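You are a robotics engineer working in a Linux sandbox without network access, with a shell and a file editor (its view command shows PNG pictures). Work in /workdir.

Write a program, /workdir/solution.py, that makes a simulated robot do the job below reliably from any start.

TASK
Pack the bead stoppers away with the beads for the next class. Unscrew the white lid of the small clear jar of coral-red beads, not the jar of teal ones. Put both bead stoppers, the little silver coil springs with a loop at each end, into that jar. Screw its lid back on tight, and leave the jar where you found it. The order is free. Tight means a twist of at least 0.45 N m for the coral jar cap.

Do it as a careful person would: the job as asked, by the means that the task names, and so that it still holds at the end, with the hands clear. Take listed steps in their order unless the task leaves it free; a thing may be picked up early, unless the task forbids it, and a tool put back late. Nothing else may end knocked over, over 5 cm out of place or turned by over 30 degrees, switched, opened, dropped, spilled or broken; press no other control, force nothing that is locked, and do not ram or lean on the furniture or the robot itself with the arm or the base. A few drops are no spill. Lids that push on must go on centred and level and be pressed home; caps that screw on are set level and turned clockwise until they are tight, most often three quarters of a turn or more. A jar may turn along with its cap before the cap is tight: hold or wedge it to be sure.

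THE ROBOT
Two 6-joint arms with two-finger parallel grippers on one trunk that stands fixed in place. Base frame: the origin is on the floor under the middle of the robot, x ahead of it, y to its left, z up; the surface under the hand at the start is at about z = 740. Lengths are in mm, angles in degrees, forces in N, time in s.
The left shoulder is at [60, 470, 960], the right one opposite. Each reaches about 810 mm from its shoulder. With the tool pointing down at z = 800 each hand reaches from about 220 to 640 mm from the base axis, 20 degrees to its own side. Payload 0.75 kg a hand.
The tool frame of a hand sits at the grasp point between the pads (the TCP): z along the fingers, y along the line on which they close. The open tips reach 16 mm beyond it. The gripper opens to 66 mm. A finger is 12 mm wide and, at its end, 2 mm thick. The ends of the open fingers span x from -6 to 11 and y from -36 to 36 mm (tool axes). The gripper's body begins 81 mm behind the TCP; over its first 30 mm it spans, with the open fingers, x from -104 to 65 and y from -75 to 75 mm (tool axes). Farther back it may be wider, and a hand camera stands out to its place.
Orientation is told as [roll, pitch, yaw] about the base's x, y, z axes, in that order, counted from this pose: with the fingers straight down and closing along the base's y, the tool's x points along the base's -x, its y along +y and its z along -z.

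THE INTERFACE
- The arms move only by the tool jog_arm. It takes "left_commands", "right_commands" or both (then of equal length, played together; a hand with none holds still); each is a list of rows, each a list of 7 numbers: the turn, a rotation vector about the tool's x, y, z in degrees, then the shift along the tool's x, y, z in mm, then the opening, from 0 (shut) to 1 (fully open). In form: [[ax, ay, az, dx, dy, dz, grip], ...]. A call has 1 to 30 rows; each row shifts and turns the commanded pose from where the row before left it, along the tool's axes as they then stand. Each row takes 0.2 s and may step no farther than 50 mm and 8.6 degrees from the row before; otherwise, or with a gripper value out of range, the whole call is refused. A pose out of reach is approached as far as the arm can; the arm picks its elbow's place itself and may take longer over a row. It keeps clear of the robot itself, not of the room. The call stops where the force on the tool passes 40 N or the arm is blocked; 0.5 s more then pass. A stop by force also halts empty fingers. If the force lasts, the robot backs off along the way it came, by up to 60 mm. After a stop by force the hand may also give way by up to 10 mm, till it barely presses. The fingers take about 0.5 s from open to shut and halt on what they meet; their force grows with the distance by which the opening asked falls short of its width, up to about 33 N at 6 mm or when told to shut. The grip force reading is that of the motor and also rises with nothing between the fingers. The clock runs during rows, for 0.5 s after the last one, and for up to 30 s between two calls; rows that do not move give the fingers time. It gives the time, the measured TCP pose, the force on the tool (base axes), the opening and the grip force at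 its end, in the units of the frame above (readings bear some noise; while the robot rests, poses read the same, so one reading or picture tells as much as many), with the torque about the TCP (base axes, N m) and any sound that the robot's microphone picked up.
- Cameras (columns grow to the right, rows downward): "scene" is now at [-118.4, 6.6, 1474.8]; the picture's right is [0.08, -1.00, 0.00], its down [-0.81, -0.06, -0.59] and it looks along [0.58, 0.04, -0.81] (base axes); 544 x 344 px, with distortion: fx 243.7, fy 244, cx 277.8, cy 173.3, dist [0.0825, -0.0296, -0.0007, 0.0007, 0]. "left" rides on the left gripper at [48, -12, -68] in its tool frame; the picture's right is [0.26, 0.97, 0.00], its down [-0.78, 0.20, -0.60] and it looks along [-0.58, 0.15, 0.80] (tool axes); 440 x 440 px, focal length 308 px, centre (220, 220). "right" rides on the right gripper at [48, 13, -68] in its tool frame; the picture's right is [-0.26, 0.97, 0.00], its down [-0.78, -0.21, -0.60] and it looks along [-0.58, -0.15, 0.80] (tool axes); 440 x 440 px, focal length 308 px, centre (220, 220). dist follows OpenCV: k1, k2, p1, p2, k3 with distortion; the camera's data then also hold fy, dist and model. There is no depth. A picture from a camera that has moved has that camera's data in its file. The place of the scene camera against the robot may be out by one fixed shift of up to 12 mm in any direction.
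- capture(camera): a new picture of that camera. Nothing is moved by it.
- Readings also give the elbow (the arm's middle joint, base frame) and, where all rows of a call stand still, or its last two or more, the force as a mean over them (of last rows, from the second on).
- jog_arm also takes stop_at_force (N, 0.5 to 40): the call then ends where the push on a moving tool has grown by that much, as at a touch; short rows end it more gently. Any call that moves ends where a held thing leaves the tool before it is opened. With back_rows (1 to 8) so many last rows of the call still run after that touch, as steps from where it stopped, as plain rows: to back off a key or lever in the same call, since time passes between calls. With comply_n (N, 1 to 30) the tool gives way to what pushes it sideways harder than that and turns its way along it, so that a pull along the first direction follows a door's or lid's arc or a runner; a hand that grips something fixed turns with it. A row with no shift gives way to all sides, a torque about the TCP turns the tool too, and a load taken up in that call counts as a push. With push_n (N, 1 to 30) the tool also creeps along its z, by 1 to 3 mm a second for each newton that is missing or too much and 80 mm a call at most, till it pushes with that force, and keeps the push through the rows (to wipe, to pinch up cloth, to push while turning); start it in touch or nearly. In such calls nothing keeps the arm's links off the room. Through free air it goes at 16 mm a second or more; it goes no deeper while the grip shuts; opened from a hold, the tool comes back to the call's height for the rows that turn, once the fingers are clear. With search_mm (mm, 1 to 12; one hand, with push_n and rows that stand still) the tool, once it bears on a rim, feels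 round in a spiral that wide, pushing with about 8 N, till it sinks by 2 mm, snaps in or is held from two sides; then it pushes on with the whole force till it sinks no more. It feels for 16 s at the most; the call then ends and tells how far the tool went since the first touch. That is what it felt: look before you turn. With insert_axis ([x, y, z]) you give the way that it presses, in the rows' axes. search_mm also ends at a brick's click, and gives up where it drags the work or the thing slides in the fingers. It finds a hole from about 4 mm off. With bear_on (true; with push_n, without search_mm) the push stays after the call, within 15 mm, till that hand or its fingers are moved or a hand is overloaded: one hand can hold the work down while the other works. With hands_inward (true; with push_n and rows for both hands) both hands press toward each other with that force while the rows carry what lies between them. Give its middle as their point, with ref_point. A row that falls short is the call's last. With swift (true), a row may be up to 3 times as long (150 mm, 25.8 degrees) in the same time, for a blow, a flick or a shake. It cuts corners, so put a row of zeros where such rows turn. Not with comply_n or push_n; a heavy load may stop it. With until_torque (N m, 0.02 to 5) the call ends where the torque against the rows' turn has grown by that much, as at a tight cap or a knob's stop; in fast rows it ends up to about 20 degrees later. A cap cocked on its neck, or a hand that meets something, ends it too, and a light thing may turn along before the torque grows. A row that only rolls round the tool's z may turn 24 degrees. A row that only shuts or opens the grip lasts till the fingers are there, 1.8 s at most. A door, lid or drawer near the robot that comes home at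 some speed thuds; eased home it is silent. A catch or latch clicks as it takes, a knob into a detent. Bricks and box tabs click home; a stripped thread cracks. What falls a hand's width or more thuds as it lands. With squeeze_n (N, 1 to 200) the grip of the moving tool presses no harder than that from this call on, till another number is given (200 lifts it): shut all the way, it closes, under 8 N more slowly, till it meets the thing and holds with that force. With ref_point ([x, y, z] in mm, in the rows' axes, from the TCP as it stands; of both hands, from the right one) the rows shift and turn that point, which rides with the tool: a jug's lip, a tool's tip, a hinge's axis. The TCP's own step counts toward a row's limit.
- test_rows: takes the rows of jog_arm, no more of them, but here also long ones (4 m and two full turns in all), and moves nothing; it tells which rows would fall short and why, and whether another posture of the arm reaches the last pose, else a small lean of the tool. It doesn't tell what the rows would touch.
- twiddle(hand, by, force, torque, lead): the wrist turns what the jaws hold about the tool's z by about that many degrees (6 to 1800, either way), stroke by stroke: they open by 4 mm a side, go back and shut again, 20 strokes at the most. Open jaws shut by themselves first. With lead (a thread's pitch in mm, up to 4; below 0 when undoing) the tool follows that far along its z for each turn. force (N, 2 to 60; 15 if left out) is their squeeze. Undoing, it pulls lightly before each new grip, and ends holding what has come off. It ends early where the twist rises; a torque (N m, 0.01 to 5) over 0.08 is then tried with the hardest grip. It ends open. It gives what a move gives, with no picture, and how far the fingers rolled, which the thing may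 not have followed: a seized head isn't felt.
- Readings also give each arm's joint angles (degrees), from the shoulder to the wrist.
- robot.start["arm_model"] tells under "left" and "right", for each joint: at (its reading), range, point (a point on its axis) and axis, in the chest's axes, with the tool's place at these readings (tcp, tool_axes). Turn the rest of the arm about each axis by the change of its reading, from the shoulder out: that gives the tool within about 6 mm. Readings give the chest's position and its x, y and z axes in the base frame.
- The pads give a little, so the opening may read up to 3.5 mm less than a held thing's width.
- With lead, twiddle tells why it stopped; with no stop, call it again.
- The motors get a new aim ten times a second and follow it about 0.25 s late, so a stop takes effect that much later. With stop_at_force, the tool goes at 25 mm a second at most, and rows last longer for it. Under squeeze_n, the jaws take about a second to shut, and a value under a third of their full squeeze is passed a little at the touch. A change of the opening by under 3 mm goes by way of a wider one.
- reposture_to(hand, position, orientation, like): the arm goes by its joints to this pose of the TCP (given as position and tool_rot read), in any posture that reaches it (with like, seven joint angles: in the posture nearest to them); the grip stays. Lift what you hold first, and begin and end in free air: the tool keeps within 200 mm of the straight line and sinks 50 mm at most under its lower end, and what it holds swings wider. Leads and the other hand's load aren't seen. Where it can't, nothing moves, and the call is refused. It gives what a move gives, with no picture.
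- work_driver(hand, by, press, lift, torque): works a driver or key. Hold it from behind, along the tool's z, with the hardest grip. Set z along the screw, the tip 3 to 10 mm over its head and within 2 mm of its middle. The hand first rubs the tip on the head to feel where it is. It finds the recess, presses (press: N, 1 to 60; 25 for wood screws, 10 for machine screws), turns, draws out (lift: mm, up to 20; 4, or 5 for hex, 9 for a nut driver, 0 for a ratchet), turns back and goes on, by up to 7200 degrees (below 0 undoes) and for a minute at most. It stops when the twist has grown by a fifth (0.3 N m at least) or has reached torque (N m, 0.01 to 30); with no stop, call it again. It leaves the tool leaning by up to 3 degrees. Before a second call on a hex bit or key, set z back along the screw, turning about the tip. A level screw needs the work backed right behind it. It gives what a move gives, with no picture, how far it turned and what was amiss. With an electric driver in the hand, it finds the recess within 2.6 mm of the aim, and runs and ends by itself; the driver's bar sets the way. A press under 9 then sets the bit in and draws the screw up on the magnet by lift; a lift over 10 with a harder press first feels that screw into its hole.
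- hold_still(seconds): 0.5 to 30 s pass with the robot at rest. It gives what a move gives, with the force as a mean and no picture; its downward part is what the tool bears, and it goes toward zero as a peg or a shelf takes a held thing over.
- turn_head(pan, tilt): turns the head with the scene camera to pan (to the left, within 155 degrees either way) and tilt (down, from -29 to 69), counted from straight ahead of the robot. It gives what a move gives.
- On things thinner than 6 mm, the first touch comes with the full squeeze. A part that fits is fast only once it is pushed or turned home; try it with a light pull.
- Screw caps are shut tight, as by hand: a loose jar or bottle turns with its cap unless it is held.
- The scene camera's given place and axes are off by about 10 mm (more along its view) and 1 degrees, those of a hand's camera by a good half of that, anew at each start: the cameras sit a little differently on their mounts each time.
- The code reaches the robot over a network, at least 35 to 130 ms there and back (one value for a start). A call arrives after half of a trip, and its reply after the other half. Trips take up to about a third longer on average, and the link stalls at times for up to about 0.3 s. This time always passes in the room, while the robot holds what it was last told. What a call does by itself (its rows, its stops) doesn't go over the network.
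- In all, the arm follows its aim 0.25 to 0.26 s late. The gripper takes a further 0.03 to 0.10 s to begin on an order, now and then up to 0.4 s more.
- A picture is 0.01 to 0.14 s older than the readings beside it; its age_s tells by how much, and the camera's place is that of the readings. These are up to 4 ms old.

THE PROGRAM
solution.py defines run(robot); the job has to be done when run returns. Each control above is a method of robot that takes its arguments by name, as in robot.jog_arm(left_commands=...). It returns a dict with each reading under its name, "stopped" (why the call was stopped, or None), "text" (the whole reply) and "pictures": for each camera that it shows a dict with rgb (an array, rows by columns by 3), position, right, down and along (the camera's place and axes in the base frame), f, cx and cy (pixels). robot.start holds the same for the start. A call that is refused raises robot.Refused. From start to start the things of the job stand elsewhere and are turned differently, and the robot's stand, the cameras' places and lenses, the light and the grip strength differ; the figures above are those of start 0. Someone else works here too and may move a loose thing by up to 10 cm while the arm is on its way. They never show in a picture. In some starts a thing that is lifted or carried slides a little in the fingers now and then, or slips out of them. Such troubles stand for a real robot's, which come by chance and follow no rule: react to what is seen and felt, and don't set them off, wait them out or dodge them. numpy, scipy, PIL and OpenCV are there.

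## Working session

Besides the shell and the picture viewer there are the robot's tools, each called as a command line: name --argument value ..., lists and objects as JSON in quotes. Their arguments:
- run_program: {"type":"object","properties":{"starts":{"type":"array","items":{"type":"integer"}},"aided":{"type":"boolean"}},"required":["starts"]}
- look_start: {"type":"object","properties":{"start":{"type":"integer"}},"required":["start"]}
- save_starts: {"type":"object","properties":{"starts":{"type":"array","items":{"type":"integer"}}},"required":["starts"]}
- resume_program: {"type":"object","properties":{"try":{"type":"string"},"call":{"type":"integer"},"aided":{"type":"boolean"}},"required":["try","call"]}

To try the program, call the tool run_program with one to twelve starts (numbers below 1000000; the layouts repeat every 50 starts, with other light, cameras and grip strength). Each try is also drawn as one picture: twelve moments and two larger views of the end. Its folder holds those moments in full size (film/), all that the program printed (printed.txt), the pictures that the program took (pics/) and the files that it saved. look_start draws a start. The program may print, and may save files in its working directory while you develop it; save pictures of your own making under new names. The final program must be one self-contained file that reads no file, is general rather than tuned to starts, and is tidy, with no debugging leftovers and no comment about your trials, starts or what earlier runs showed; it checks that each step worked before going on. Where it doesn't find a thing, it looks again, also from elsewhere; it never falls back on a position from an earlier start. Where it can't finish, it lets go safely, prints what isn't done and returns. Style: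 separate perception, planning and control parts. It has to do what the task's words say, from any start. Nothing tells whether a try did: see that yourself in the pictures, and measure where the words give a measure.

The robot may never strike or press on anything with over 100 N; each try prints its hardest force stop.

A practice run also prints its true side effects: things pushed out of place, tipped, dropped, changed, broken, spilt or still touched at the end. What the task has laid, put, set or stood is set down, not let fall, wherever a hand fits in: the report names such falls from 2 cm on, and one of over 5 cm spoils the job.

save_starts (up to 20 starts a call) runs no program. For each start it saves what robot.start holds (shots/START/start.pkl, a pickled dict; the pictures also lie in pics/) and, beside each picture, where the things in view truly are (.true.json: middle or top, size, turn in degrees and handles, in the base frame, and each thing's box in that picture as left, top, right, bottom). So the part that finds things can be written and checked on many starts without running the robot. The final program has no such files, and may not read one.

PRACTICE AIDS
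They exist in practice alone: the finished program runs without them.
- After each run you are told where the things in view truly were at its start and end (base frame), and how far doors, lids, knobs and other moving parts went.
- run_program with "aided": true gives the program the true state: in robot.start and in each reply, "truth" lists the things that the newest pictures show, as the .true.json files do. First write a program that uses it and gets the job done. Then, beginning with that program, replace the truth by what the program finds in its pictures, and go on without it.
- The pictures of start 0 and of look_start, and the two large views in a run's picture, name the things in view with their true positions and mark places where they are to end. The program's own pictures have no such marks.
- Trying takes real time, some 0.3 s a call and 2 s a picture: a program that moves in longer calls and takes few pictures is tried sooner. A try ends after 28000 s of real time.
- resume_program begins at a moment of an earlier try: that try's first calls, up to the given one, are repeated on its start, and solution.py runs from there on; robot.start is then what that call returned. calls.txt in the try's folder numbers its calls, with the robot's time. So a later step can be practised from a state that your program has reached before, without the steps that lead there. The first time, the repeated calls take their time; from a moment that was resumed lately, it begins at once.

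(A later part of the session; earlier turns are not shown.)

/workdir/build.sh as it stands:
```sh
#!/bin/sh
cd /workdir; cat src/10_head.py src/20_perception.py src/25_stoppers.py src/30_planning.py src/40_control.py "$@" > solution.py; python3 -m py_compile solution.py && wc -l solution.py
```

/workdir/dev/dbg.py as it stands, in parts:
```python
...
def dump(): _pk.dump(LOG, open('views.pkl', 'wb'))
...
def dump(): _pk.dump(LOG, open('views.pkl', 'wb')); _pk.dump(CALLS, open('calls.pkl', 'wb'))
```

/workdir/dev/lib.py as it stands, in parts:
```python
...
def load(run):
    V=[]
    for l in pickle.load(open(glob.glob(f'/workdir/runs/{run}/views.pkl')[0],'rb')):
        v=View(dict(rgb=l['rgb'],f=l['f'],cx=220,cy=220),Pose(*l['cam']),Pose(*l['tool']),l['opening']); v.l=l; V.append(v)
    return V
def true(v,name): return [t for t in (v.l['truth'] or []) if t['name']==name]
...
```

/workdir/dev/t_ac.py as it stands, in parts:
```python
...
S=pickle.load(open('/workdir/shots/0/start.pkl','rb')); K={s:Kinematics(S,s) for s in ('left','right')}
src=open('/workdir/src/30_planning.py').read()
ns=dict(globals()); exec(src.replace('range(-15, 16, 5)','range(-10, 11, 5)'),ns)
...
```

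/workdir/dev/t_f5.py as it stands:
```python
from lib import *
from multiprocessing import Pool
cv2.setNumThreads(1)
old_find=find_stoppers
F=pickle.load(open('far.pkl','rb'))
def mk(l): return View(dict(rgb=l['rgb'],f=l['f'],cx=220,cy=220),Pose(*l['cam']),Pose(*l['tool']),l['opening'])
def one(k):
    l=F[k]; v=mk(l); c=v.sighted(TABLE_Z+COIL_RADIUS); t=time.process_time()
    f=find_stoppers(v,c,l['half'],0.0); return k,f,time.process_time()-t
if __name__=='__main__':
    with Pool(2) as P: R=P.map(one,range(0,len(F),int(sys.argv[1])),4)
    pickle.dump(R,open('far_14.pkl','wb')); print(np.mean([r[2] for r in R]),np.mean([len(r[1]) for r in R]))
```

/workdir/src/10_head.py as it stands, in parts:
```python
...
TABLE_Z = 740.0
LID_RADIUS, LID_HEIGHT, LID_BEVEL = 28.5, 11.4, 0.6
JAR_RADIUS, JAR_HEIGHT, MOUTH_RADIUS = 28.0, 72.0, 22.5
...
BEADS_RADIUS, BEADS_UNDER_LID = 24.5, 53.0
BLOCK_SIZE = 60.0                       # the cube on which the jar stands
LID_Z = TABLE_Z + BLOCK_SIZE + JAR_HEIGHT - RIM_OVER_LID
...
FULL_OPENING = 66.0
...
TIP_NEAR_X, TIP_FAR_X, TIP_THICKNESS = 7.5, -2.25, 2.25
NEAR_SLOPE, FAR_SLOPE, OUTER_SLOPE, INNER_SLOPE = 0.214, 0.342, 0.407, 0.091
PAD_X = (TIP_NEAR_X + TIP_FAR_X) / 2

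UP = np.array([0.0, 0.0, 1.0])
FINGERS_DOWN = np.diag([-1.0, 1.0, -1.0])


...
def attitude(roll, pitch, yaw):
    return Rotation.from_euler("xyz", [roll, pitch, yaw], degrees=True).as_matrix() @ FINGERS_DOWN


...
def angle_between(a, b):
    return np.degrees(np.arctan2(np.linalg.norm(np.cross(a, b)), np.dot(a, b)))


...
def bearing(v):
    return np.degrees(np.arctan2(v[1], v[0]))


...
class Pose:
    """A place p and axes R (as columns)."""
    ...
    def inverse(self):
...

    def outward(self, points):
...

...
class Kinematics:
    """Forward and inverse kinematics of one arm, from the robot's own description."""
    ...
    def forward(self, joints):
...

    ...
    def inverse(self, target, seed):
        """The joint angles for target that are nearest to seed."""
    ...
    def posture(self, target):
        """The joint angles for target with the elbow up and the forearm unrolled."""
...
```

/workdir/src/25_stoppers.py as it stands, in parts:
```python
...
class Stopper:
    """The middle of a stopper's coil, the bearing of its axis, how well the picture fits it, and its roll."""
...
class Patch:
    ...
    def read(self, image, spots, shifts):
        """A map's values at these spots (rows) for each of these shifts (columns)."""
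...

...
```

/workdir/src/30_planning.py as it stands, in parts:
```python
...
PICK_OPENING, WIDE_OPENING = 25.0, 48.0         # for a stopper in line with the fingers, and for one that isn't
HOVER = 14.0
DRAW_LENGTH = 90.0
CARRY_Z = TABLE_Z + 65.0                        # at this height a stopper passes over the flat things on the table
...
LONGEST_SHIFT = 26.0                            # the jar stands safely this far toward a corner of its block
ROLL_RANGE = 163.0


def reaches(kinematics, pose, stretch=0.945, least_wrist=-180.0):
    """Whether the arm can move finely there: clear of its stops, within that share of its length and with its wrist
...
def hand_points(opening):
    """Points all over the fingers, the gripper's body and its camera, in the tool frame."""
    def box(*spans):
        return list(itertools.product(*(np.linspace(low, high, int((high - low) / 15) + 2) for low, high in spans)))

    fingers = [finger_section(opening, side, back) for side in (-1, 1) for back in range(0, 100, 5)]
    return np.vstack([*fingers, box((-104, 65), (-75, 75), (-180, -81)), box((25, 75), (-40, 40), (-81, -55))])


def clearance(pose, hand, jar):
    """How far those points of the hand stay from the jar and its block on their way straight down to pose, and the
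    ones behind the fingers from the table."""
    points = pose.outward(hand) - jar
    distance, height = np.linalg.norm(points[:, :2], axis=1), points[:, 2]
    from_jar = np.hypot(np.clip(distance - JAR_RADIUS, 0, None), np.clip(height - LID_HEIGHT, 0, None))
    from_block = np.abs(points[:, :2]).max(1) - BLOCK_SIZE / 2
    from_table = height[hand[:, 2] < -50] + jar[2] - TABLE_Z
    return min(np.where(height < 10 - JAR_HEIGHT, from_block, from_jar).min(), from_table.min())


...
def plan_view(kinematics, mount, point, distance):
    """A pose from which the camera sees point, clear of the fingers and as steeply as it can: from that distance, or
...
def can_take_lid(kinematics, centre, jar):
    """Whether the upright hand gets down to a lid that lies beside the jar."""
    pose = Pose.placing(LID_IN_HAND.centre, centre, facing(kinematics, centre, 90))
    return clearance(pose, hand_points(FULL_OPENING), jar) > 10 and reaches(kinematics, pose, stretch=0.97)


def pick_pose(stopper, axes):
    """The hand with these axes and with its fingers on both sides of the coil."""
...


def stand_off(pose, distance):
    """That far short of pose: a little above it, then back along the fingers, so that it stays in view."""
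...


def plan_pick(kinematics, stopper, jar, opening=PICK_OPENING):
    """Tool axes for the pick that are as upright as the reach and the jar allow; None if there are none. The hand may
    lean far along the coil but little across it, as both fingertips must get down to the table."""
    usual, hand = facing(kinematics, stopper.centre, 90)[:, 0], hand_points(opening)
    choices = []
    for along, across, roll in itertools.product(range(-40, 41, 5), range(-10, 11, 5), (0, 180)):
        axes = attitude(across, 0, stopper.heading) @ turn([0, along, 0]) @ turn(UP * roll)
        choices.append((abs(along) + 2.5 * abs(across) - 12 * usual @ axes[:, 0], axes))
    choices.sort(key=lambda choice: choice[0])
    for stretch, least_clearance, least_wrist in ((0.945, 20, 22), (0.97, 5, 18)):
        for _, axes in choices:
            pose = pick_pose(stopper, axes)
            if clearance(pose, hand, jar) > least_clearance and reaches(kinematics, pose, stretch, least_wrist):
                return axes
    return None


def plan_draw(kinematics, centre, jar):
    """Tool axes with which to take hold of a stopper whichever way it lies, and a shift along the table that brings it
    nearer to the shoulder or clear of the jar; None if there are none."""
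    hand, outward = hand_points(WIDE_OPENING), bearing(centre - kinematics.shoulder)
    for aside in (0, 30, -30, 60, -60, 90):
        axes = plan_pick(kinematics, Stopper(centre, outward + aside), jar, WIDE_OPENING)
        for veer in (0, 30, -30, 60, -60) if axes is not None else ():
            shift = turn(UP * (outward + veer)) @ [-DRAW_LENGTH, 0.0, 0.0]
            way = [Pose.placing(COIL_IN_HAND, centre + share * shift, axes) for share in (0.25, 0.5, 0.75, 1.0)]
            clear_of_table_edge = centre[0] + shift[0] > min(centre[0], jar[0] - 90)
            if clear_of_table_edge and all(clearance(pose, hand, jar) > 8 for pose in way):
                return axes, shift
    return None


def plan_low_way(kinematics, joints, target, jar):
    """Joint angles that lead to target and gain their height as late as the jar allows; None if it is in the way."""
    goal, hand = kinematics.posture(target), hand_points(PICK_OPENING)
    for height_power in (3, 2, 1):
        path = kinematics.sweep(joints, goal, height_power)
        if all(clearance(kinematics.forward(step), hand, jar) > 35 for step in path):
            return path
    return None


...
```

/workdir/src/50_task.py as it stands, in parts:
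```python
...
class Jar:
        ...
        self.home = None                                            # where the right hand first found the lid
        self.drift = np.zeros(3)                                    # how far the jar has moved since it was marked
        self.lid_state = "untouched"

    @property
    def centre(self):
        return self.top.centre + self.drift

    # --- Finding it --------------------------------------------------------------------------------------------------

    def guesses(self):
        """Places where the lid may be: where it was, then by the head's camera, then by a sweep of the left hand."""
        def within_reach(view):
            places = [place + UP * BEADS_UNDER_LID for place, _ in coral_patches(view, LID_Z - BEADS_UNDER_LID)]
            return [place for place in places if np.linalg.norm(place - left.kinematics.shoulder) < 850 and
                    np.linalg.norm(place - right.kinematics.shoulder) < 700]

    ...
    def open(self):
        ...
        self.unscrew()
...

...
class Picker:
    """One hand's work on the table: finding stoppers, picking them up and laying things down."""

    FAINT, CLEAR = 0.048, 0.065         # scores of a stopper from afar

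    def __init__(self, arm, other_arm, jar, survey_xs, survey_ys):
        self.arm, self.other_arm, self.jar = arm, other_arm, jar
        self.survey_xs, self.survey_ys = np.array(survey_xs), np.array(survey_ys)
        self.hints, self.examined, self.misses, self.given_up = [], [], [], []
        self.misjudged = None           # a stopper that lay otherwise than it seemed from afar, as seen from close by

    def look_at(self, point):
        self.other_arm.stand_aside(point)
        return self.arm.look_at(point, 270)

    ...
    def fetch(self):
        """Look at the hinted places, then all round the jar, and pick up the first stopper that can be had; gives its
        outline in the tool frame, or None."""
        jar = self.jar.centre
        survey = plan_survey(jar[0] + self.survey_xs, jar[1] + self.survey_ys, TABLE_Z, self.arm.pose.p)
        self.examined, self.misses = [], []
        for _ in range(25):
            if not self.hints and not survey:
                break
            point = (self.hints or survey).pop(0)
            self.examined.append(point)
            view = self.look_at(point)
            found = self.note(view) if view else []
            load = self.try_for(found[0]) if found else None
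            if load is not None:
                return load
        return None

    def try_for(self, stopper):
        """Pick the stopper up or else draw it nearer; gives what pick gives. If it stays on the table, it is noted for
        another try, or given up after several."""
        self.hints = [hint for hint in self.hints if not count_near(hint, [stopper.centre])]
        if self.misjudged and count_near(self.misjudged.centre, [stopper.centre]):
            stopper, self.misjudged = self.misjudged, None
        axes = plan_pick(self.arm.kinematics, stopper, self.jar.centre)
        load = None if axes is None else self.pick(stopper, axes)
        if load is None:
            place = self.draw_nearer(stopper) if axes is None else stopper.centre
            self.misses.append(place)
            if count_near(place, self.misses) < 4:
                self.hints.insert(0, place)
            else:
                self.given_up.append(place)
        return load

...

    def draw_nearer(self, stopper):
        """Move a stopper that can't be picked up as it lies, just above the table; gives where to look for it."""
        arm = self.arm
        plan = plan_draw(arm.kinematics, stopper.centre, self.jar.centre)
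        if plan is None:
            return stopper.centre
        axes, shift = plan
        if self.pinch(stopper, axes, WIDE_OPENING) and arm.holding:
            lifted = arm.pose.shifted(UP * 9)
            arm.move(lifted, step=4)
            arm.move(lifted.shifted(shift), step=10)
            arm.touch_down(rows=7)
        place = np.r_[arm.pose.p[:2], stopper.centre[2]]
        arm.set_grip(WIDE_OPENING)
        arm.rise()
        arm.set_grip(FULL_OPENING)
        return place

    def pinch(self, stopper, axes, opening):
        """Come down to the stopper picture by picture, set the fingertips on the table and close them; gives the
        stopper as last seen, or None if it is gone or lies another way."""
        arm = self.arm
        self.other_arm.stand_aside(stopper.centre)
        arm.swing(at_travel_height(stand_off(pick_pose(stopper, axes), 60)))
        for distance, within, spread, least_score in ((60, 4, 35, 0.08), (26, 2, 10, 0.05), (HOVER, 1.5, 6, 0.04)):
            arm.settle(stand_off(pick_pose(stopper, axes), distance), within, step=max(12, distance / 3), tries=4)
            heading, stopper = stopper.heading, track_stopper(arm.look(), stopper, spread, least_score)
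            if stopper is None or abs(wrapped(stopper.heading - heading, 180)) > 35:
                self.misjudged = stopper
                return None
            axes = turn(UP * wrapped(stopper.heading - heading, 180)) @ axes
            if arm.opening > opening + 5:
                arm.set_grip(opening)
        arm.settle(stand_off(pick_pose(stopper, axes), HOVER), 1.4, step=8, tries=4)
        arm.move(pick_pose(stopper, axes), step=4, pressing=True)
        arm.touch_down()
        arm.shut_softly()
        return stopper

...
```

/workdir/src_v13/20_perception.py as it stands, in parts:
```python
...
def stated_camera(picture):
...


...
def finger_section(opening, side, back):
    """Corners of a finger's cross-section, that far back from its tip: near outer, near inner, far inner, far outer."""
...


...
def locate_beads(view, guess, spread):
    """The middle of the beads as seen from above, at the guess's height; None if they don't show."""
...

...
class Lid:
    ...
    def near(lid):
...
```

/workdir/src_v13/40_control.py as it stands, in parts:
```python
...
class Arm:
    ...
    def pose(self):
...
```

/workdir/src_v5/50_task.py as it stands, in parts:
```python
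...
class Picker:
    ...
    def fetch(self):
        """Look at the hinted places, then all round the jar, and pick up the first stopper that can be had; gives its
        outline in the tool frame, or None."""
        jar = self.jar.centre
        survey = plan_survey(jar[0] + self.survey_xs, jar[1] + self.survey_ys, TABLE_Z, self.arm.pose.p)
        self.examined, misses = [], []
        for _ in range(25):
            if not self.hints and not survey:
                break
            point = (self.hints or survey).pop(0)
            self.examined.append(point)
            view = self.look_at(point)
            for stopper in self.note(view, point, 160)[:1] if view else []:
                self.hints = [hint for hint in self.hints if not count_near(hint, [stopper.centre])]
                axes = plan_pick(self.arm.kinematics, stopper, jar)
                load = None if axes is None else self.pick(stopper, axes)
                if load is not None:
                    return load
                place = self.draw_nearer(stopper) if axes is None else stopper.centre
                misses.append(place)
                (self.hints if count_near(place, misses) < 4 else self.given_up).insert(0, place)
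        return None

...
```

```bash
cd /workdir && cat > dev/t_cover3.py <<'EOF'
from lib import *
from multiprocessing import Pool
if len(sys.argv)>3 and sys.argv[3]=='old':
    exec(open('/workdir/src_v13/30_planning.py').read())
S=pickle.load(open('/workdir/shots/0/start.pkl','rb')); K={s:Kinematics(S,s) for s in ('left','right')}
def cat(a):
    jar,p,h=a; s=Stopper(p,h,1)
    if np.abs(p-jar)[:2].max()<38: return '#'
    for side,c in (('left','Ll'),('right','Rr')):
        ax=plan_pick(K[side],s,jar); k=c[0]
        if ax is None:
            d=plan_draw(K[side],p,jar); k=c[1]; ax=None if d is None else d[0]
        if ax is not None: return k
    return '.'
if __name__=='__main__':
    jar=np.array([float(sys.argv[1]),float(sys.argv[2]),LID_Z]); rng=np.random.default_rng(0)
    xs=np.arange(100,-121,-20); ys=np.arange(120,-61,-20); t=time.time()
    with Pool(2) as P: R=P.map(cat,[(jar,np.array([jar[0]+x,jar[1]+y,744.7]),h) for x in xs for y in ys for h in (rng.uniform(0,60)+np.array([0,60,120]))],4)
    print(jar,'y from',ys[0],'to',ys[-1],{k:R.count(k) for k in 'LlRr.'},round(time.time()-t))
    for x,row in zip(xs,np.array(R).reshape(len(xs),-1,3)): print(f'{x:5d}',' '.join(''.join(c) for c in row))
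EOF
python3 - <<'EOF'
def sub(f,a,b):
    s=open(f).read(); assert s.count(a)==1,(f,a,s.count(a)); open(f,'w').write(s.replace(a,b))
f='src/30_planning.py'
sub('src/10_head.py','''PAD_X = (TIP_NEAR_X + TIP_FAR_X) / 2
''','''PAD_X = (TIP_NEAR_X + TIP_FAR_X) / 2
BODY_BOXES = (((-32, 25), (-75, 75), (-105, -75)), ((-110, -25), (-24, 24), (-140, -90)),       # rail, boom
              ((-35, 35), (-28, 28), (-200, -100)), ((20, 65), (-28, 28), (-95, -58)))          # motor, camera
BASE_FRONT_X, BASE_TOP_Z = 180.0, 838.0         # the plate that carries the arms
''')
sub(f,'''    def box(*spans):
        return list(itertools.product(*(np.linspace(low, high, int((high - low) / 15) + 2) for low, high in spans)))

    fingers = [finger_section(opening, side, back) for side in (-1, 1) for back in range(0, 100, 5)]
    return np.vstack([*fingers, box((-104, 65), (-75, 75), (-180, -81)), box((25, 75), (-40, 40), (-81, -55))])
''','''    def box(spans):
        return list(itertools.product(*(np.linspace(low, high, int((high - low) / 15) + 2) for low, high in spans)))

    fingers = [finger_section(opening, side, back) for side in (-1, 1) for back in range(0, 85, 5)]
    return np.vstack([*fingers, *map(box, BODY_BOXES)])
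''')
sub(f,'''    """How far those points of the hand stay from the jar and its block on their way straight down to pose, and the
    ones behind the fingers from the table."""
    points = pose.outward(hand) - jar
    distance, height = np.linalg.norm(points[:, :2], axis=1), points[:, 2]
    from_jar = np.hypot(np.clip(distance - JAR_RADIUS, 0, None), np.clip(height - LID_HEIGHT, 0, None))
    from_block = np.abs(points[:, :2]).max(1) - BLOCK_SIZE / 2
    from_table = height[hand[:, 2] < -50] + jar[2] - TABLE_Z
    return min(np.where(height < 10 - JAR_HEIGHT, from_block, from_jar).min(), from_table.min())
''','''    """How far those points of the hand stay from the jar, its block and the robot's base on their way straight down to
    pose, and the ones behind the fingers from the table."""
    points = pose.outward(hand)
    (x, _, z), offsets = points.T, (points - jar)[:, :2]
    from_jar = np.maximum(np.linalg.norm(offsets, axis=1) - JAR_RADIUS, z - LID_Z - LID_HEIGHT)
    from_block = np.maximum(np.abs(offsets).max(1) - BLOCK_SIZE / 2, z - TABLE_Z - BLOCK_SIZE) + BLOCK_LEEWAY
    from_base = np.maximum(x - BASE_FRONT_X, z - BASE_TOP_Z)
    return np.concatenate([from_jar, from_block, from_base, z[hand[:, 2] < -50] - TABLE_Z]).min()
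''')
sub(f,'''ROLL_RANGE = 163.0
''','''ROLL_RANGE = 163.0
BLOCK_LEEWAY = 6.0                              # fingers are placed more exactly than the body behind them
''')
sub(f,'''((0.945, 20, 22), (0.97, 5, 18))''','''((0.945, 25, 22), (0.97, 12, 18))''')
sub(f,'''            if clearance(pose, hand, jar) > least_clearance and reaches(kinematics, pose, stretch, least_wrist):
''','''            clear = all(clearance(on_way, hand, jar) > least_clearance for on_way in (pose, stand_off(pose, STAND_OFF)))
            if clear and reaches(kinematics, pose, stretch, least_wrist):
''')
sub(f,'HOVER = 14.0\n','HOVER, STAND_OFF = 14.0, 60.0                   # of the last and the first close look at a stopper\n')
sub(f,'all(clearance(pose, hand, jar) > 8 for','all(clearance(pose, hand, jar) > 12 for')
EOF
cd dev; for j in "400 -150" "450 -150" "350 -200"; do python3 t_cover3.py $j old > /tmp/a; python3 t_cover3.py $j > /tmp/b; paste /tmp/a /tmp/b; done
```

```text
[ 400.  -150.   869.5] y from 120 to -60 {'L': 133, 'l': 51, 'R': 61, 'r': 31, '.': 57} 68	[ 400.  -150.   869.5] y from 120 to -60 {'L': 133, 'l': 62, 'R': 70, 'r': 19, '.': 49} 51
  100 lLL llL llL RRR rRR rRR RRR rRR RRR RRR	  100 lLL llL llL RRR RRR RRR RRR RRR RRR RRR
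   80 lLL llL lLl ..L ... rrR rRR rRR RRR RRR	   80 lLL llL lLl llL rrR RrR RRR RRR RRR RRR
   60 LLL llL lLL lLl ... ... rrr rRr rRR rRR	   60 LLL llL lLl lLl ... ..R rRr rRR rRR rRR
   40 lLL lLL lLL lLl ... ... ... ... rRr rRR	   40 lLL lLL lLL lLl ... ... ... ... rRr RRR
   20 LLL lLL lLl lLl ... ### ### ### ... rRr	   20 LLL lLL lLL lLL ... ### ### ### ... RRR
    0 LLL LLL LLl lll ... ### ### ### ... rrR	    0 LLL lLL LLL lLL ... ### ### ### ... rrR
  -20 LLL LLL lLL lLl ... ### ### ### ... rrr	  -20 LLL LLL LLL lLL ... ### ### ### ... rrR
  -40 LLL LLL lLL lLL llL ... ... ... ... .R.	  -40 LLL LLL lLL LLL llL ... ... ... ... rRr
  -60 LLL LLL LLL lLL lLL lLL rrR rrR R.. rRR	  -60 LLL LLL LLL LLL lLL lLL lLl ..R rrr RRR
  -80 LLL LLL LLL LLL LLL lLl llL rLR rRR RRR	  -80 LLL LLL LLL LLL lLL lLl llL lLl RRR RRR
 -100 LLL LLL LLL LLL lLL lLL lLL lLl RRL RRR	 -100 LLL LLL LLL LLL lLL lLl lLl lLl llL RRR
 -120 LLL LLL LLL LLL LLL lLL LLl lLL RLR RRR	 -120 LLL LLL LLL LLL LLl lLl lLl lll lLl RRR
[ 450.  -150.   869.5] y from 120 to -60 {'L': 108, 'l': 43, 'R': 58, 'r': 34, '.': 90} 92	[ 450.  -150.   869.5] y from 120 to -60 {'L': 114, 'l': 55, 'R': 73, 'r': 23, '.': 68} 73
  100 lll ... ... ... rrr ... rRr rRR rRR RRR	  100 llL R.. .R. .R. Rrr RRr RRR RRR RRR RRR
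   80 lLL llL ... ... ... ... .R. rRR rRR rRR	   80 lLL llL ... ... ... ... rRr RRR RRR RRR
   60 LlL llL ... ... ... ... ... rRr rRr rRR	   60 LlL llL lll ... ... ... .R. rRr rRR rRR
   40 lLL lLL llL ... ... ... ... ... rRr rRR	   40 lLL lLL llL lll ... ... ... ... rRr rRR
   20 lLL lLL lLl ... ... ### ### ### ... rRr	   20 lLL lLL lLL llL ... ### ### ### ... RRR
    0 lLL lLL lLl llL ... ### ### ### ... rrR	    0 lLL lLL lLL llL ... ### ### ### ... rRR
  -20 LLL LLL lLL lLl ... ### ### ### ... rRr	  -20 LLL LLL lLL lLL ... ### ### ### ... rRR
  -40 LLL LLL lLL lLL llL ... ... ... ... rRr	  -40 LLL LLL lLL lLL llL ... ... ... rrr rRr
  -60 LLL LLL lLL lLL lLL .LR rrR rrR Rrr RRR	  -60 LLL LLL lLL lLL lLL lLl rLR rrR RRr RRR
  -80 LLL LLL LLL LLL lLl lLl RrL rRR RRR RRR	  -80 LLL LLL LLL LLL lLl lLl llL RRR RRR RRR
 -100 LLL LLL LLL LLL lLL lLL lLL RLR RRR RRR	 -100 LLL LLL LLL LLL lLL lLL lLL lLl RRR RRR
 -120 LLL LLL LLL LLL LLL lLL lLl RRL RRR RRR	 -120 LLL LLL LLL LLL LLL lLL lLl llL RRR RRR
[ 350.  -200.   869.5] y from 120 to -60 {'L': 113, 'l': 43, 'R': 101, 'r': 24, '.': 52} 115	[ 350.  -200.   869.5] y from 120 to -60 {'L': 86, 'l': 61, 'R': 89, 'r': 21, '.': 76} 78
  100 lLL llL RRR RRR RRR RRR RRR RRR RRR RRR	  100 lLL llL RRR RRR RRR RRR RRR RRR RRR RRR
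   80 lLL llL lLl RRR RRR RRR RRR RRR RRR RRR	   80 lLL llL lLl RRR RRR RRR RRR RRR RRR RRR
   60 LLL llL lLL RRR RRR R.. rrR rRR rRR rRR	   60 LLL llL lLl lll RRR RRR RRR RRR RRR RRR
   40 lLL lLL llL RLr R.. ... ... ... rRr rRR	   40 lLL lLL llL lLl R.. ... ... ... rRr RRR
   20 lLL lLL lLl lLl ... ### ### ### ... rRr	   20 lLL lLL lLL lLL ... ### ### ### ... RRR
    0 LLL lLL lLl llL ... ### ### ### ... rrR	    0 LLL lLL lLL llL ... ### ### ### ... rrR
  -20 LLL LLL lLL lLl ... ### ### ### ... rrr	  -20 LLL LLL lLL lLL ... ### ### ### ... rrR
  -40 LLL LLL lLL lLl llL ... ... ... ... .R.	  -40 LLL LLL lLL LLl lll ... ... ... ... rRr
  -60 LLL LLL lLL lLL lLL rRR rrR ..R ... rRr	  -60 LLL LLL lLL lLl lLl ... ... ... ... rRr
  -80 LLL LLL LLL LLL LLl lLl R.R rRR .RR RRR	  -80 LLL LLL LLl Lll lll ... ... ... rRR rRR
 -100 LLL LLL LLL LLL lLL lLL RLR rRR RrR RRR	 -100 LlL LLl Lll Lll lLl ... ... ... rrR rRR
 -120 LLL LLL LLL LLL LLL lLL RLR RRR RRR RRR	 -120 LlL LLl Lll lLl RrR ... ..R Rrr rrR RrR
```

```bash
cd /workdir/dev && cat > t_layouts.py <<'EOF'
from lib import *
import os,re
from multiprocessing import Pool
new_pick,new_draw=plan_pick,plan_draw
G=dict(globals()); exec(open('/workdir/src_v13/30_planning.py').read(),G)
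if not os.path.exists('layouts.pkl'):
    L={}
    for d in glob.glob('/workdir/shots/*'):
        T=sum((json.load(open(f))['things'] for f in glob.glob(d+'/pics/*.true.json')),[])
        st={tuple(t['centre']):t['yaw'] for t in T if 'stopper' in t['name']}; j=[t['centre'] for t in T if t['name']=='coral jar cap']
        if j: L[int(os.path.basename(d))%50]=(j[0],st)
    for d in sorted(glob.glob('/workdir/runs/*_start*')):
        n=int(d.split('start')[1])%50
        if (n not in L or len(L[n][1])<2) and os.path.exists(d+'/views.pkl'):
            V=pickle.load(open(d+'/views.pkl','rb')); T=sum((l['truth'] or [] for l in V[:3]),[])
            st={tuple(t['centre']):t['yaw'] for t in T if 'stopper' in t['name']}; j=[t['centre'] for t in T if t['name']=='coral jar cap']
            if j and len(st)==2: L[n]=(j[0],st)
    pickle.dump(L,open('layouts.pkl','wb'))
L=pickle.load(open('layouts.pkl','rb')); print(len(L),sum(len(v[1]) for v in L.values()))
S=pickle.load(open('/workdir/shots/0/start.pkl','rb')); k=Kinematics(S,'left')
def desc(ax): return 'None' if ax is None else f"tilt{angle_between(ax[:,2],-UP):.0f} cam{bearing(ax[:,0]):.0f}"
def one(n):
    j,st=L[n]; j=np.array(j); out=[]
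    for p,h in st.items():
        s=Stopper(p,h+90 if False else h); a=G['plan_pick'](k,s,j); b=new_pick(k,s,j)
        if desc(a)!=desc(b) or b is None: out.append(f"{n} {j[:2]} {p} {h:.0f} old {desc(a)} {a is not None and round(clearance(pick_pose(s,a),hand_points(25),j))} new {desc(b)} {'' if b is not None else new_draw(k,s.centre,j) is not None}")
    return out
with Pool(2) as P: print('\n'.join(sum(P.map(one,sorted(L)),[])))
EOF
python3 t_layouts.py
```

```text
47 94
5 [ 350. -150.] (286.0, 129.0, 745.0) -122 old tilt0 cam58 24 new tilt5 cam58 
11 [ 400. -150.] (275.0, 61.0, 745.0) -76 old tilt0 cam104 17 new tilt7 cam104 
19 [ 350. -150.] (248.0, 125.0, 745.0) 0 old tilt0 cam180 6 new tilt15 cam180 
20 [ 400. -200.] (272.0, 18.0, 745.0) 107 old tilt0 cam107 14 new tilt11 cam106 
35 [ 400. -200.] (457.0, -26.0, 745.0) 41 old None False new None True
43 [ 350. -200.] (239.0, 15.0, 745.0) 23 old tilt0 cam23 -2 new tilt20 cam23 
```

```bash
cd /workdir && sed -i 's/^BASE_FRONT_X, BASE_TOP_Z = 180.0, 838.0 /BASE_FRONT_X, BASE_TOP_Z = 170.0, 828.0 /' src/10_head.py && cd dev && cat > t_rel.py <<'EOF'
from t_f5 import *
R=pickle.load(open('far_14.pkl','rb')); E=[]
for k,f,_ in R:
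    l=F[k]; v=mk(l); J=[np.array(t['centre']) for t in l['others'] if t['name']=='coral bead jar']; cap=[np.array(t['centre']) for t in l['others'] if t['name']=='coral jar cap']
    if not J or l['i']==0: continue
    J=J[0]; closed=bool(cap) and np.linalg.norm((cap[0]-J)[:2])<5
    for t in l['truth']:
        p=np.array(t['centre']); near=[s for s in f if s.score>0.065 and np.linalg.norm((s.centre-p)[:2])<45]
        if np.linalg.norm((p-J)[:2])<125 and len(near)==1 and p[2]<752:
            b=locate_beads(v,np.r_[J[:2],LID_Z-BEADS_UNDER_LID],45); s=near[0]
            E.append((l['side']=='left',closed,np.linalg.norm((s.centre-p)[:2]),np.nan if b is None else np.linalg.norm(((s.centre-b)-(p-J))[:2])))
E=np.array(E,float)
for side in (1,0):
    for closed in (0,1):
        e=E[(E[:,0]==side)&(E[:,1]==closed)]
        if len(e): print('left' if side else 'right','closed' if closed else 'open',len(e),'abs',np.percentile(e[:,2],[50,90,100]),'none',np.isnan(e[:,3]).sum(),'rel',np.nanpercentile(e[:,3],[50,90,100]))
EOF
python3 t_rel.py
```

```text
left open 8 abs [ 4.9 12.9 13.8] none 1 rel [5.7 6.  6.2]
left closed 108 abs [10.2 24.8 41.6] none 14 rel [4.5 7.5 9.7]
right closed 29 abs [ 5.5 18.7 40.3] none 11 rel [ 2.1  4.  37.1]
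```

```bash
cd /workdir && python3 - <<'EOF'
def sub(f,a,b):
    s=open(f).read(); assert s.count(a)==1,(f,a,s.count(a)); open(f,'w').write(s.replace(a,b))
f='src/30_planning.py'
sub(f,'''    """How far those points of the hand stay from the jar, its block and the robot's base on their way straight down to
    pose, and the ones behind the fingers from the table."""
    points = pose.outward(hand)
    (x, _, z), offsets = points.T, (points - jar)[:, :2]
''','''    """How far those points of the hand stay from the jar and its block on their way straight down to pose, and the
    ones behind the fingers from the table."""
    points = pose.outward(hand)
    offsets, z = (points - jar)[:, :2], points[:, 2]
''')
sub(f,'''    from_base = np.maximum(x - BASE_FRONT_X, z - BASE_TOP_Z)
    return np.concatenate([from_jar, from_block, from_base, z[hand[:, 2] < -50] - TABLE_Z]).min()
''','''    return np.concatenate([from_jar, from_block, z[hand[:, 2] < -50] - TABLE_Z]).min()


def has_room(poses, hand, jar, least_clearance):
    """Whether at all these poses the hand keeps that clear of the things around it and of the robot's own base."""
    def from_base(pose):
        x, _, z = pose.outward(hand).T
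        return np.maximum(x - BASE_FRONT_X, z - BASE_TOP_Z).min()

    return all(min(clearance(pose, hand, jar), from_base(pose)) > least_clearance for pose in poses)
''')
sub(f,'''            clear = all(clearance(on_way, hand, jar) > least_clearance for on_way in (pose, stand_off(pose, STAND_OFF)))
            if clear and reaches(kinematics, pose, stretch, least_wrist):
''','''            way = (pose, stand_off(pose, STAND_OFF))
            if has_room(way, hand, jar, least_clearance) and reaches(kinematics, pose, stretch, least_wrist):
''')
sub(f,'all(clearance(pose, hand, jar) > 12 for pose in way)','has_room(way, hand, jar, 12)')
sub(f,'return clearance(pose, hand_points(FULL_OPENING), jar) > 10 and reaches','return has_room([pose], hand_points(FULL_OPENING), jar, 12) and reaches')
sub(f,'hand, jar) > 35 for step','hand, jar) > 40 for step')
f='src/50_task.py'
sub(f,'''    # --- Finding it ---''','''    def centre_in(self, view):
        """The middle of the closed lid as that view has it, if it shows the beads; else as the right hand found it."""
        beads = locate_beads(view, self.centre - UP * BEADS_UNDER_LID, 45)
        return self.centre if beads is None else beads + UP * BEADS_UNDER_LID

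    # --- Finding it ---''')
sub(f,'self.try_for(found[0]) if','self.try_for(found[0], self.jar.centre_in(view)) if')
sub(f,'def try_for(self, stopper):','def try_for(self, stopper, jar):')
sub(f,'stopper, self.misjudged = self.misjudged, None','stopper, self.misjudged = Stopper(stopper.centre, self.misjudged.heading), None')
sub(f,'plan_pick(self.arm.kinematics, stopper, self.jar.centre)','plan_pick(self.arm.kinematics, stopper, jar)')
sub(f,'self.draw_nearer(stopper) if','self.draw_nearer(stopper, jar) if')
sub(f,'def draw_nearer(self, stopper):','def draw_nearer(self, stopper, jar):')
sub(f,'plan_draw(arm.kinematics, stopper.centre, self.jar.centre)','plan_draw(arm.kinematics, stopper.centre, jar)')
sub(f,'stand_off(pick_pose(stopper, axes), 60)))','stand_off(pick_pose(stopper, axes), STAND_OFF)))')
sub(f,'''        for distance, within, spread, least_score in ((60, 4, 35, 0.08), (26, 2, 10, 0.05), (HOVER, 1.5, 6, 0.04)):
''','''        for distance, within, spread, least_score in self.CLOSE_LOOKS:
''')
sub(f,'''    FAINT, CLEAR = 0.048, 0.065         # scores of a stopper from afar
''','''    FAINT, CLEAR = 0.048, 0.065         # scores of a stopper from afar
    # On the way down: how far short of the stopper the hand looks, how exactly, how widely, and the least score
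    CLOSE_LOOKS = ((STAND_OFF, 4.0, 35, 0.08), (26.0, 2.0, 10, 0.05), (HOVER, 1.5, 6, 0.04))
''')
EOF
cd dev && cat > t_low2.py <<'EOF'
from lib import *
from multiprocessing import Pool
G=dict(globals()); exec(open('/workdir/src_v13/30_planning.py').read(),G)
L=pickle.load(open('layouts.pkl','rb'))
S=pickle.load(open('/workdir/shots/0/start.pkl','rb')); k=Kinematics(S,'left')
sm=Pose(S['left_position'],attitude(*S['left_tool_rot'])).inverse()@stated_camera(S['pictures']['left'])
def one(n):
    j,st=L[n]; j=np.array(j); out=[]; front=plan_view(k,sm,j-UP*30,200)
    for p,h in st.items():
        s=Stopper(p,h); b=plan_pick(k,s,j)
        if b is None or front is None: continue
        P=pick_pose(s,b); q=k.posture(Pose([*P.p[:2],CARRY_Z],P.R)); r=[]
        for f in (G['plan_low_way'],plan_low_way):
            w=f(k,q,front,j); r+=[0,0] if w is None else [k.forward(w[len(w)//2]).p[2],min(clearance(k.forward(x),hand_points(25),j) for x in w)]
        out.append(r+[clearance(front,hand_points(25),j)])
    return out
with Pool(2) as P: R=np.array(sum(P.map(one,sorted(L)),[]))
print(len(R),'none old/new',(R[:,0]==0).sum(),(R[:,2]==0).sum(),'mid z',np.percentile(R[:,0],[5,50,95]),np.percentile(R[:,2],[5,50,95]),'clear',np.percentile(R[R[:,0]>0,1],[0,5,50]),np.percentile(R[R[:,2]>0,3],[0,5,50]),'front',np.percentile(R[:,4],[0,50,100]))
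print(R[np.abs(R[:,0]-R[:,2])>1])
EOF
python3 t_low2.py; python3 t_layouts.py
```

```text
93 none old/new 0 45 mid z [821.1 824.9 846.8] [  0.  820.8 842.3] clear [29.4 31.5 38.9] [40.1 40.9 43.2] front [38.9 43.2 55.1]
[[824.   38.9   0.    0.   38.9]
 [848.7  38.9   0.    0.   38.9]
 [824.9  38.9 844.   40.9  40.9]
 [848.9  35.2   0.    0.   40.9]
 [824.   38.9   0.    0.   38.9]
 [824.   38.9   0.    0.   38.9]
 [827.8  38.9   0.    0.   38.9]
 [827.8  38.9   0.    0.   38.9]
 [828.9  31.6   0.    0.   46.3]
 [825.4  30.    0.    0.   46.3]
 [824.   38.9   0.    0.   38.9]
 [824.   38.9   0.    0.   38.9]
 [843.2  31.2   0.    0.   38.9]
 [843.2  38.9   0.    0.   38.9]
 [827.8  38.9   0.    0.   38.9]
 [827.8  38.9   0.    0.   38.9]
 [824.   38.9   0.    0.   38.9]
 [827.8  38.9   0.    0.   38.9]
 [828.9  34.1 881.1  41.4  46.3]
 [845.5  30.8   0.    0.   46.3]
 [824.9  35.1   0.    0.   40.9]
 [827.   38.9   0.    0.   38.9]
 [824.   38.9   0.    0.   38.9]
 [824.5  30.5   0.    0.   38.9]
 [824.   38.9   0.    0.   38.9]
 [827.9  38.9   0.    0.   38.9]
 [885.2  38.9   0.    0.   38.9]
 [828.9  37.2   0.    0.   40.9]
 [828.   37.9 848.9  40.2  40.9]
 [824.   38.9   0.    0.   38.9]
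 [827.8  38.9   0.    0.   38.9]
 [827.8  38.9   0.    0.   38.9]
 [827.8  35.5   0.    0.   38.9]
 [827.8  38.9   0.    0.   38.9]
 [824.   38.9   0.    0.   38.9]
 [824.9  37.9 844.   40.1  40.9]
 [850.7  33.6   0.    0.   40.9]
 [828.9  33.9 881.1  41.1  46.3]
 [850.6  29.4   0.    0.   46.3]
 [824.   38.9   0.    0.   38.9]
 [827.8  33.    0.    0.   38.9]
 [823.5  38.2 841.2  43.2  43.2]
 [828.   35.8   0.    0.   40.9]
 [824.5  38.9   0.    0.   38.9]
 [824.   38.9   0.    0.   38.9]
 [824.   38.9   0.    0.   38.9]
 [824.5  33.9   0.    0.   38.9]
 [827.8  38.9   0.    0.   38.9]
 [824.   38.9   0.    0.   38.9]
 [824.   38.9   0.    0.   38.9]
 [824.   38.9   0.    0.   38.9]]
47 94
19 [ 350. -150.] (248.0, 125.0, 745.0) 0 old tilt0 cam180 70 new tilt10 cam180 
20 [ 400. -200.] (272.0, 18.0, 745.0) 107 old tilt0 cam107 70 new tilt5 cam107 
35 [ 400. -200.] (457.0, -26.0, 745.0) 41 old None False new None True
43 [ 350. -200.] (239.0, 15.0, 745.0) 23 old tilt0 cam23 70 new tilt15 cam23 
```

```bash
cd /workdir; ls; cat build.sh; wc -l src/*; grep -n "plan_low_way" -A40 src/30_planning.py | head -80
```

```text
__pycache__
build.sh
dev
final_v10.py
final_v11.py
final_v12.py
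final_v13.py
final_v7.py
final_v8.py
final_v9.py
lay.py
pics
runs
shots
solution.py
src
src_v1
src_v10
src_v11
src_v12
src_v13
src_v2
src_v3
src_v4
src_v5
src_v6
src_v7
src_v8
src_v9
start0
#!/bin/sh
cd /workdir; cat src/10_head.py src/20_perception.py src/25_stoppers.py src/30_planning.py src/40_control.py "$@" > solution.py; python3 -m py_compile solution.py && wc -l solution.py
  192 src/10_head.py
  355 src/20_perception.py
  154 src/25_stoppers.py
  190 src/30_planning.py
  272 src/40_control.py
  724 src/50_task.py
 1887 total
159:def plan_low_way(kinematics, joints, target, jar):
160-    """Joint angles that lead to target and gain their height as late as the jar allows; None if it is in the way."""
161-    goal, hand = kinematics.posture(target), hand_points(PICK_OPENING)
162-    for height_power in (3, 2, 1):
163-        path = kinematics.sweep(joints, goal, height_power)
164-        if all(clearance(kinematics.forward(step), hand, jar) > 40 for step in path):
165-            return path
166-    return None
167-
168-
169-def load_in_hand(hand, stopper):
170-    """Points on the outside of a stopper, in the frame of the hand that has pinched its coil and thereby centred it."""
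171-    coil, loops = stopper_outline(stopper.heading, stopper.roll)
172-    return np.vstack([coil, *loops]) @ hand.R + hand.inward(stopper.centre) * [1, 0, 1]
173-
174-
175-def plan_release_pitch(kinematics, mouth):
176-    """A slant at which the arm reaches over the jar's mouth and a stopper goes in end first."""
177-    for pitch in range(46, 19, -3):
178-        if reaches(kinematics, Pose.placing(COIL_IN_HAND, mouth, facing(kinematics, mouth, pitch))):
179-            break
180-    return pitch
181-
182-
183-def plan_release(mouth, axes, load, opening):
184-    """The pose with the load (points in the tool frame) centred in the jar, as deep as the opened fingers can go."""
185-    spread = load @ axes.T
186-    over_rim = Pose(mouth - (spread.min(0) + spread.max(0)) / 2, axes)
187-    fingers = np.vstack([finger_section(opening, side, back) for side in (-1, 1) for back in range(62)])
188-    fingers = over_rim.outward(fingers) - mouth
189-    over_wall = np.linalg.norm(fingers[:, :2], axis=1) > MOUTH_RADIUS - 2.0
190-    return over_rim.shifted(UP * (3.0 - fingers[over_wall, 2].min()))
```

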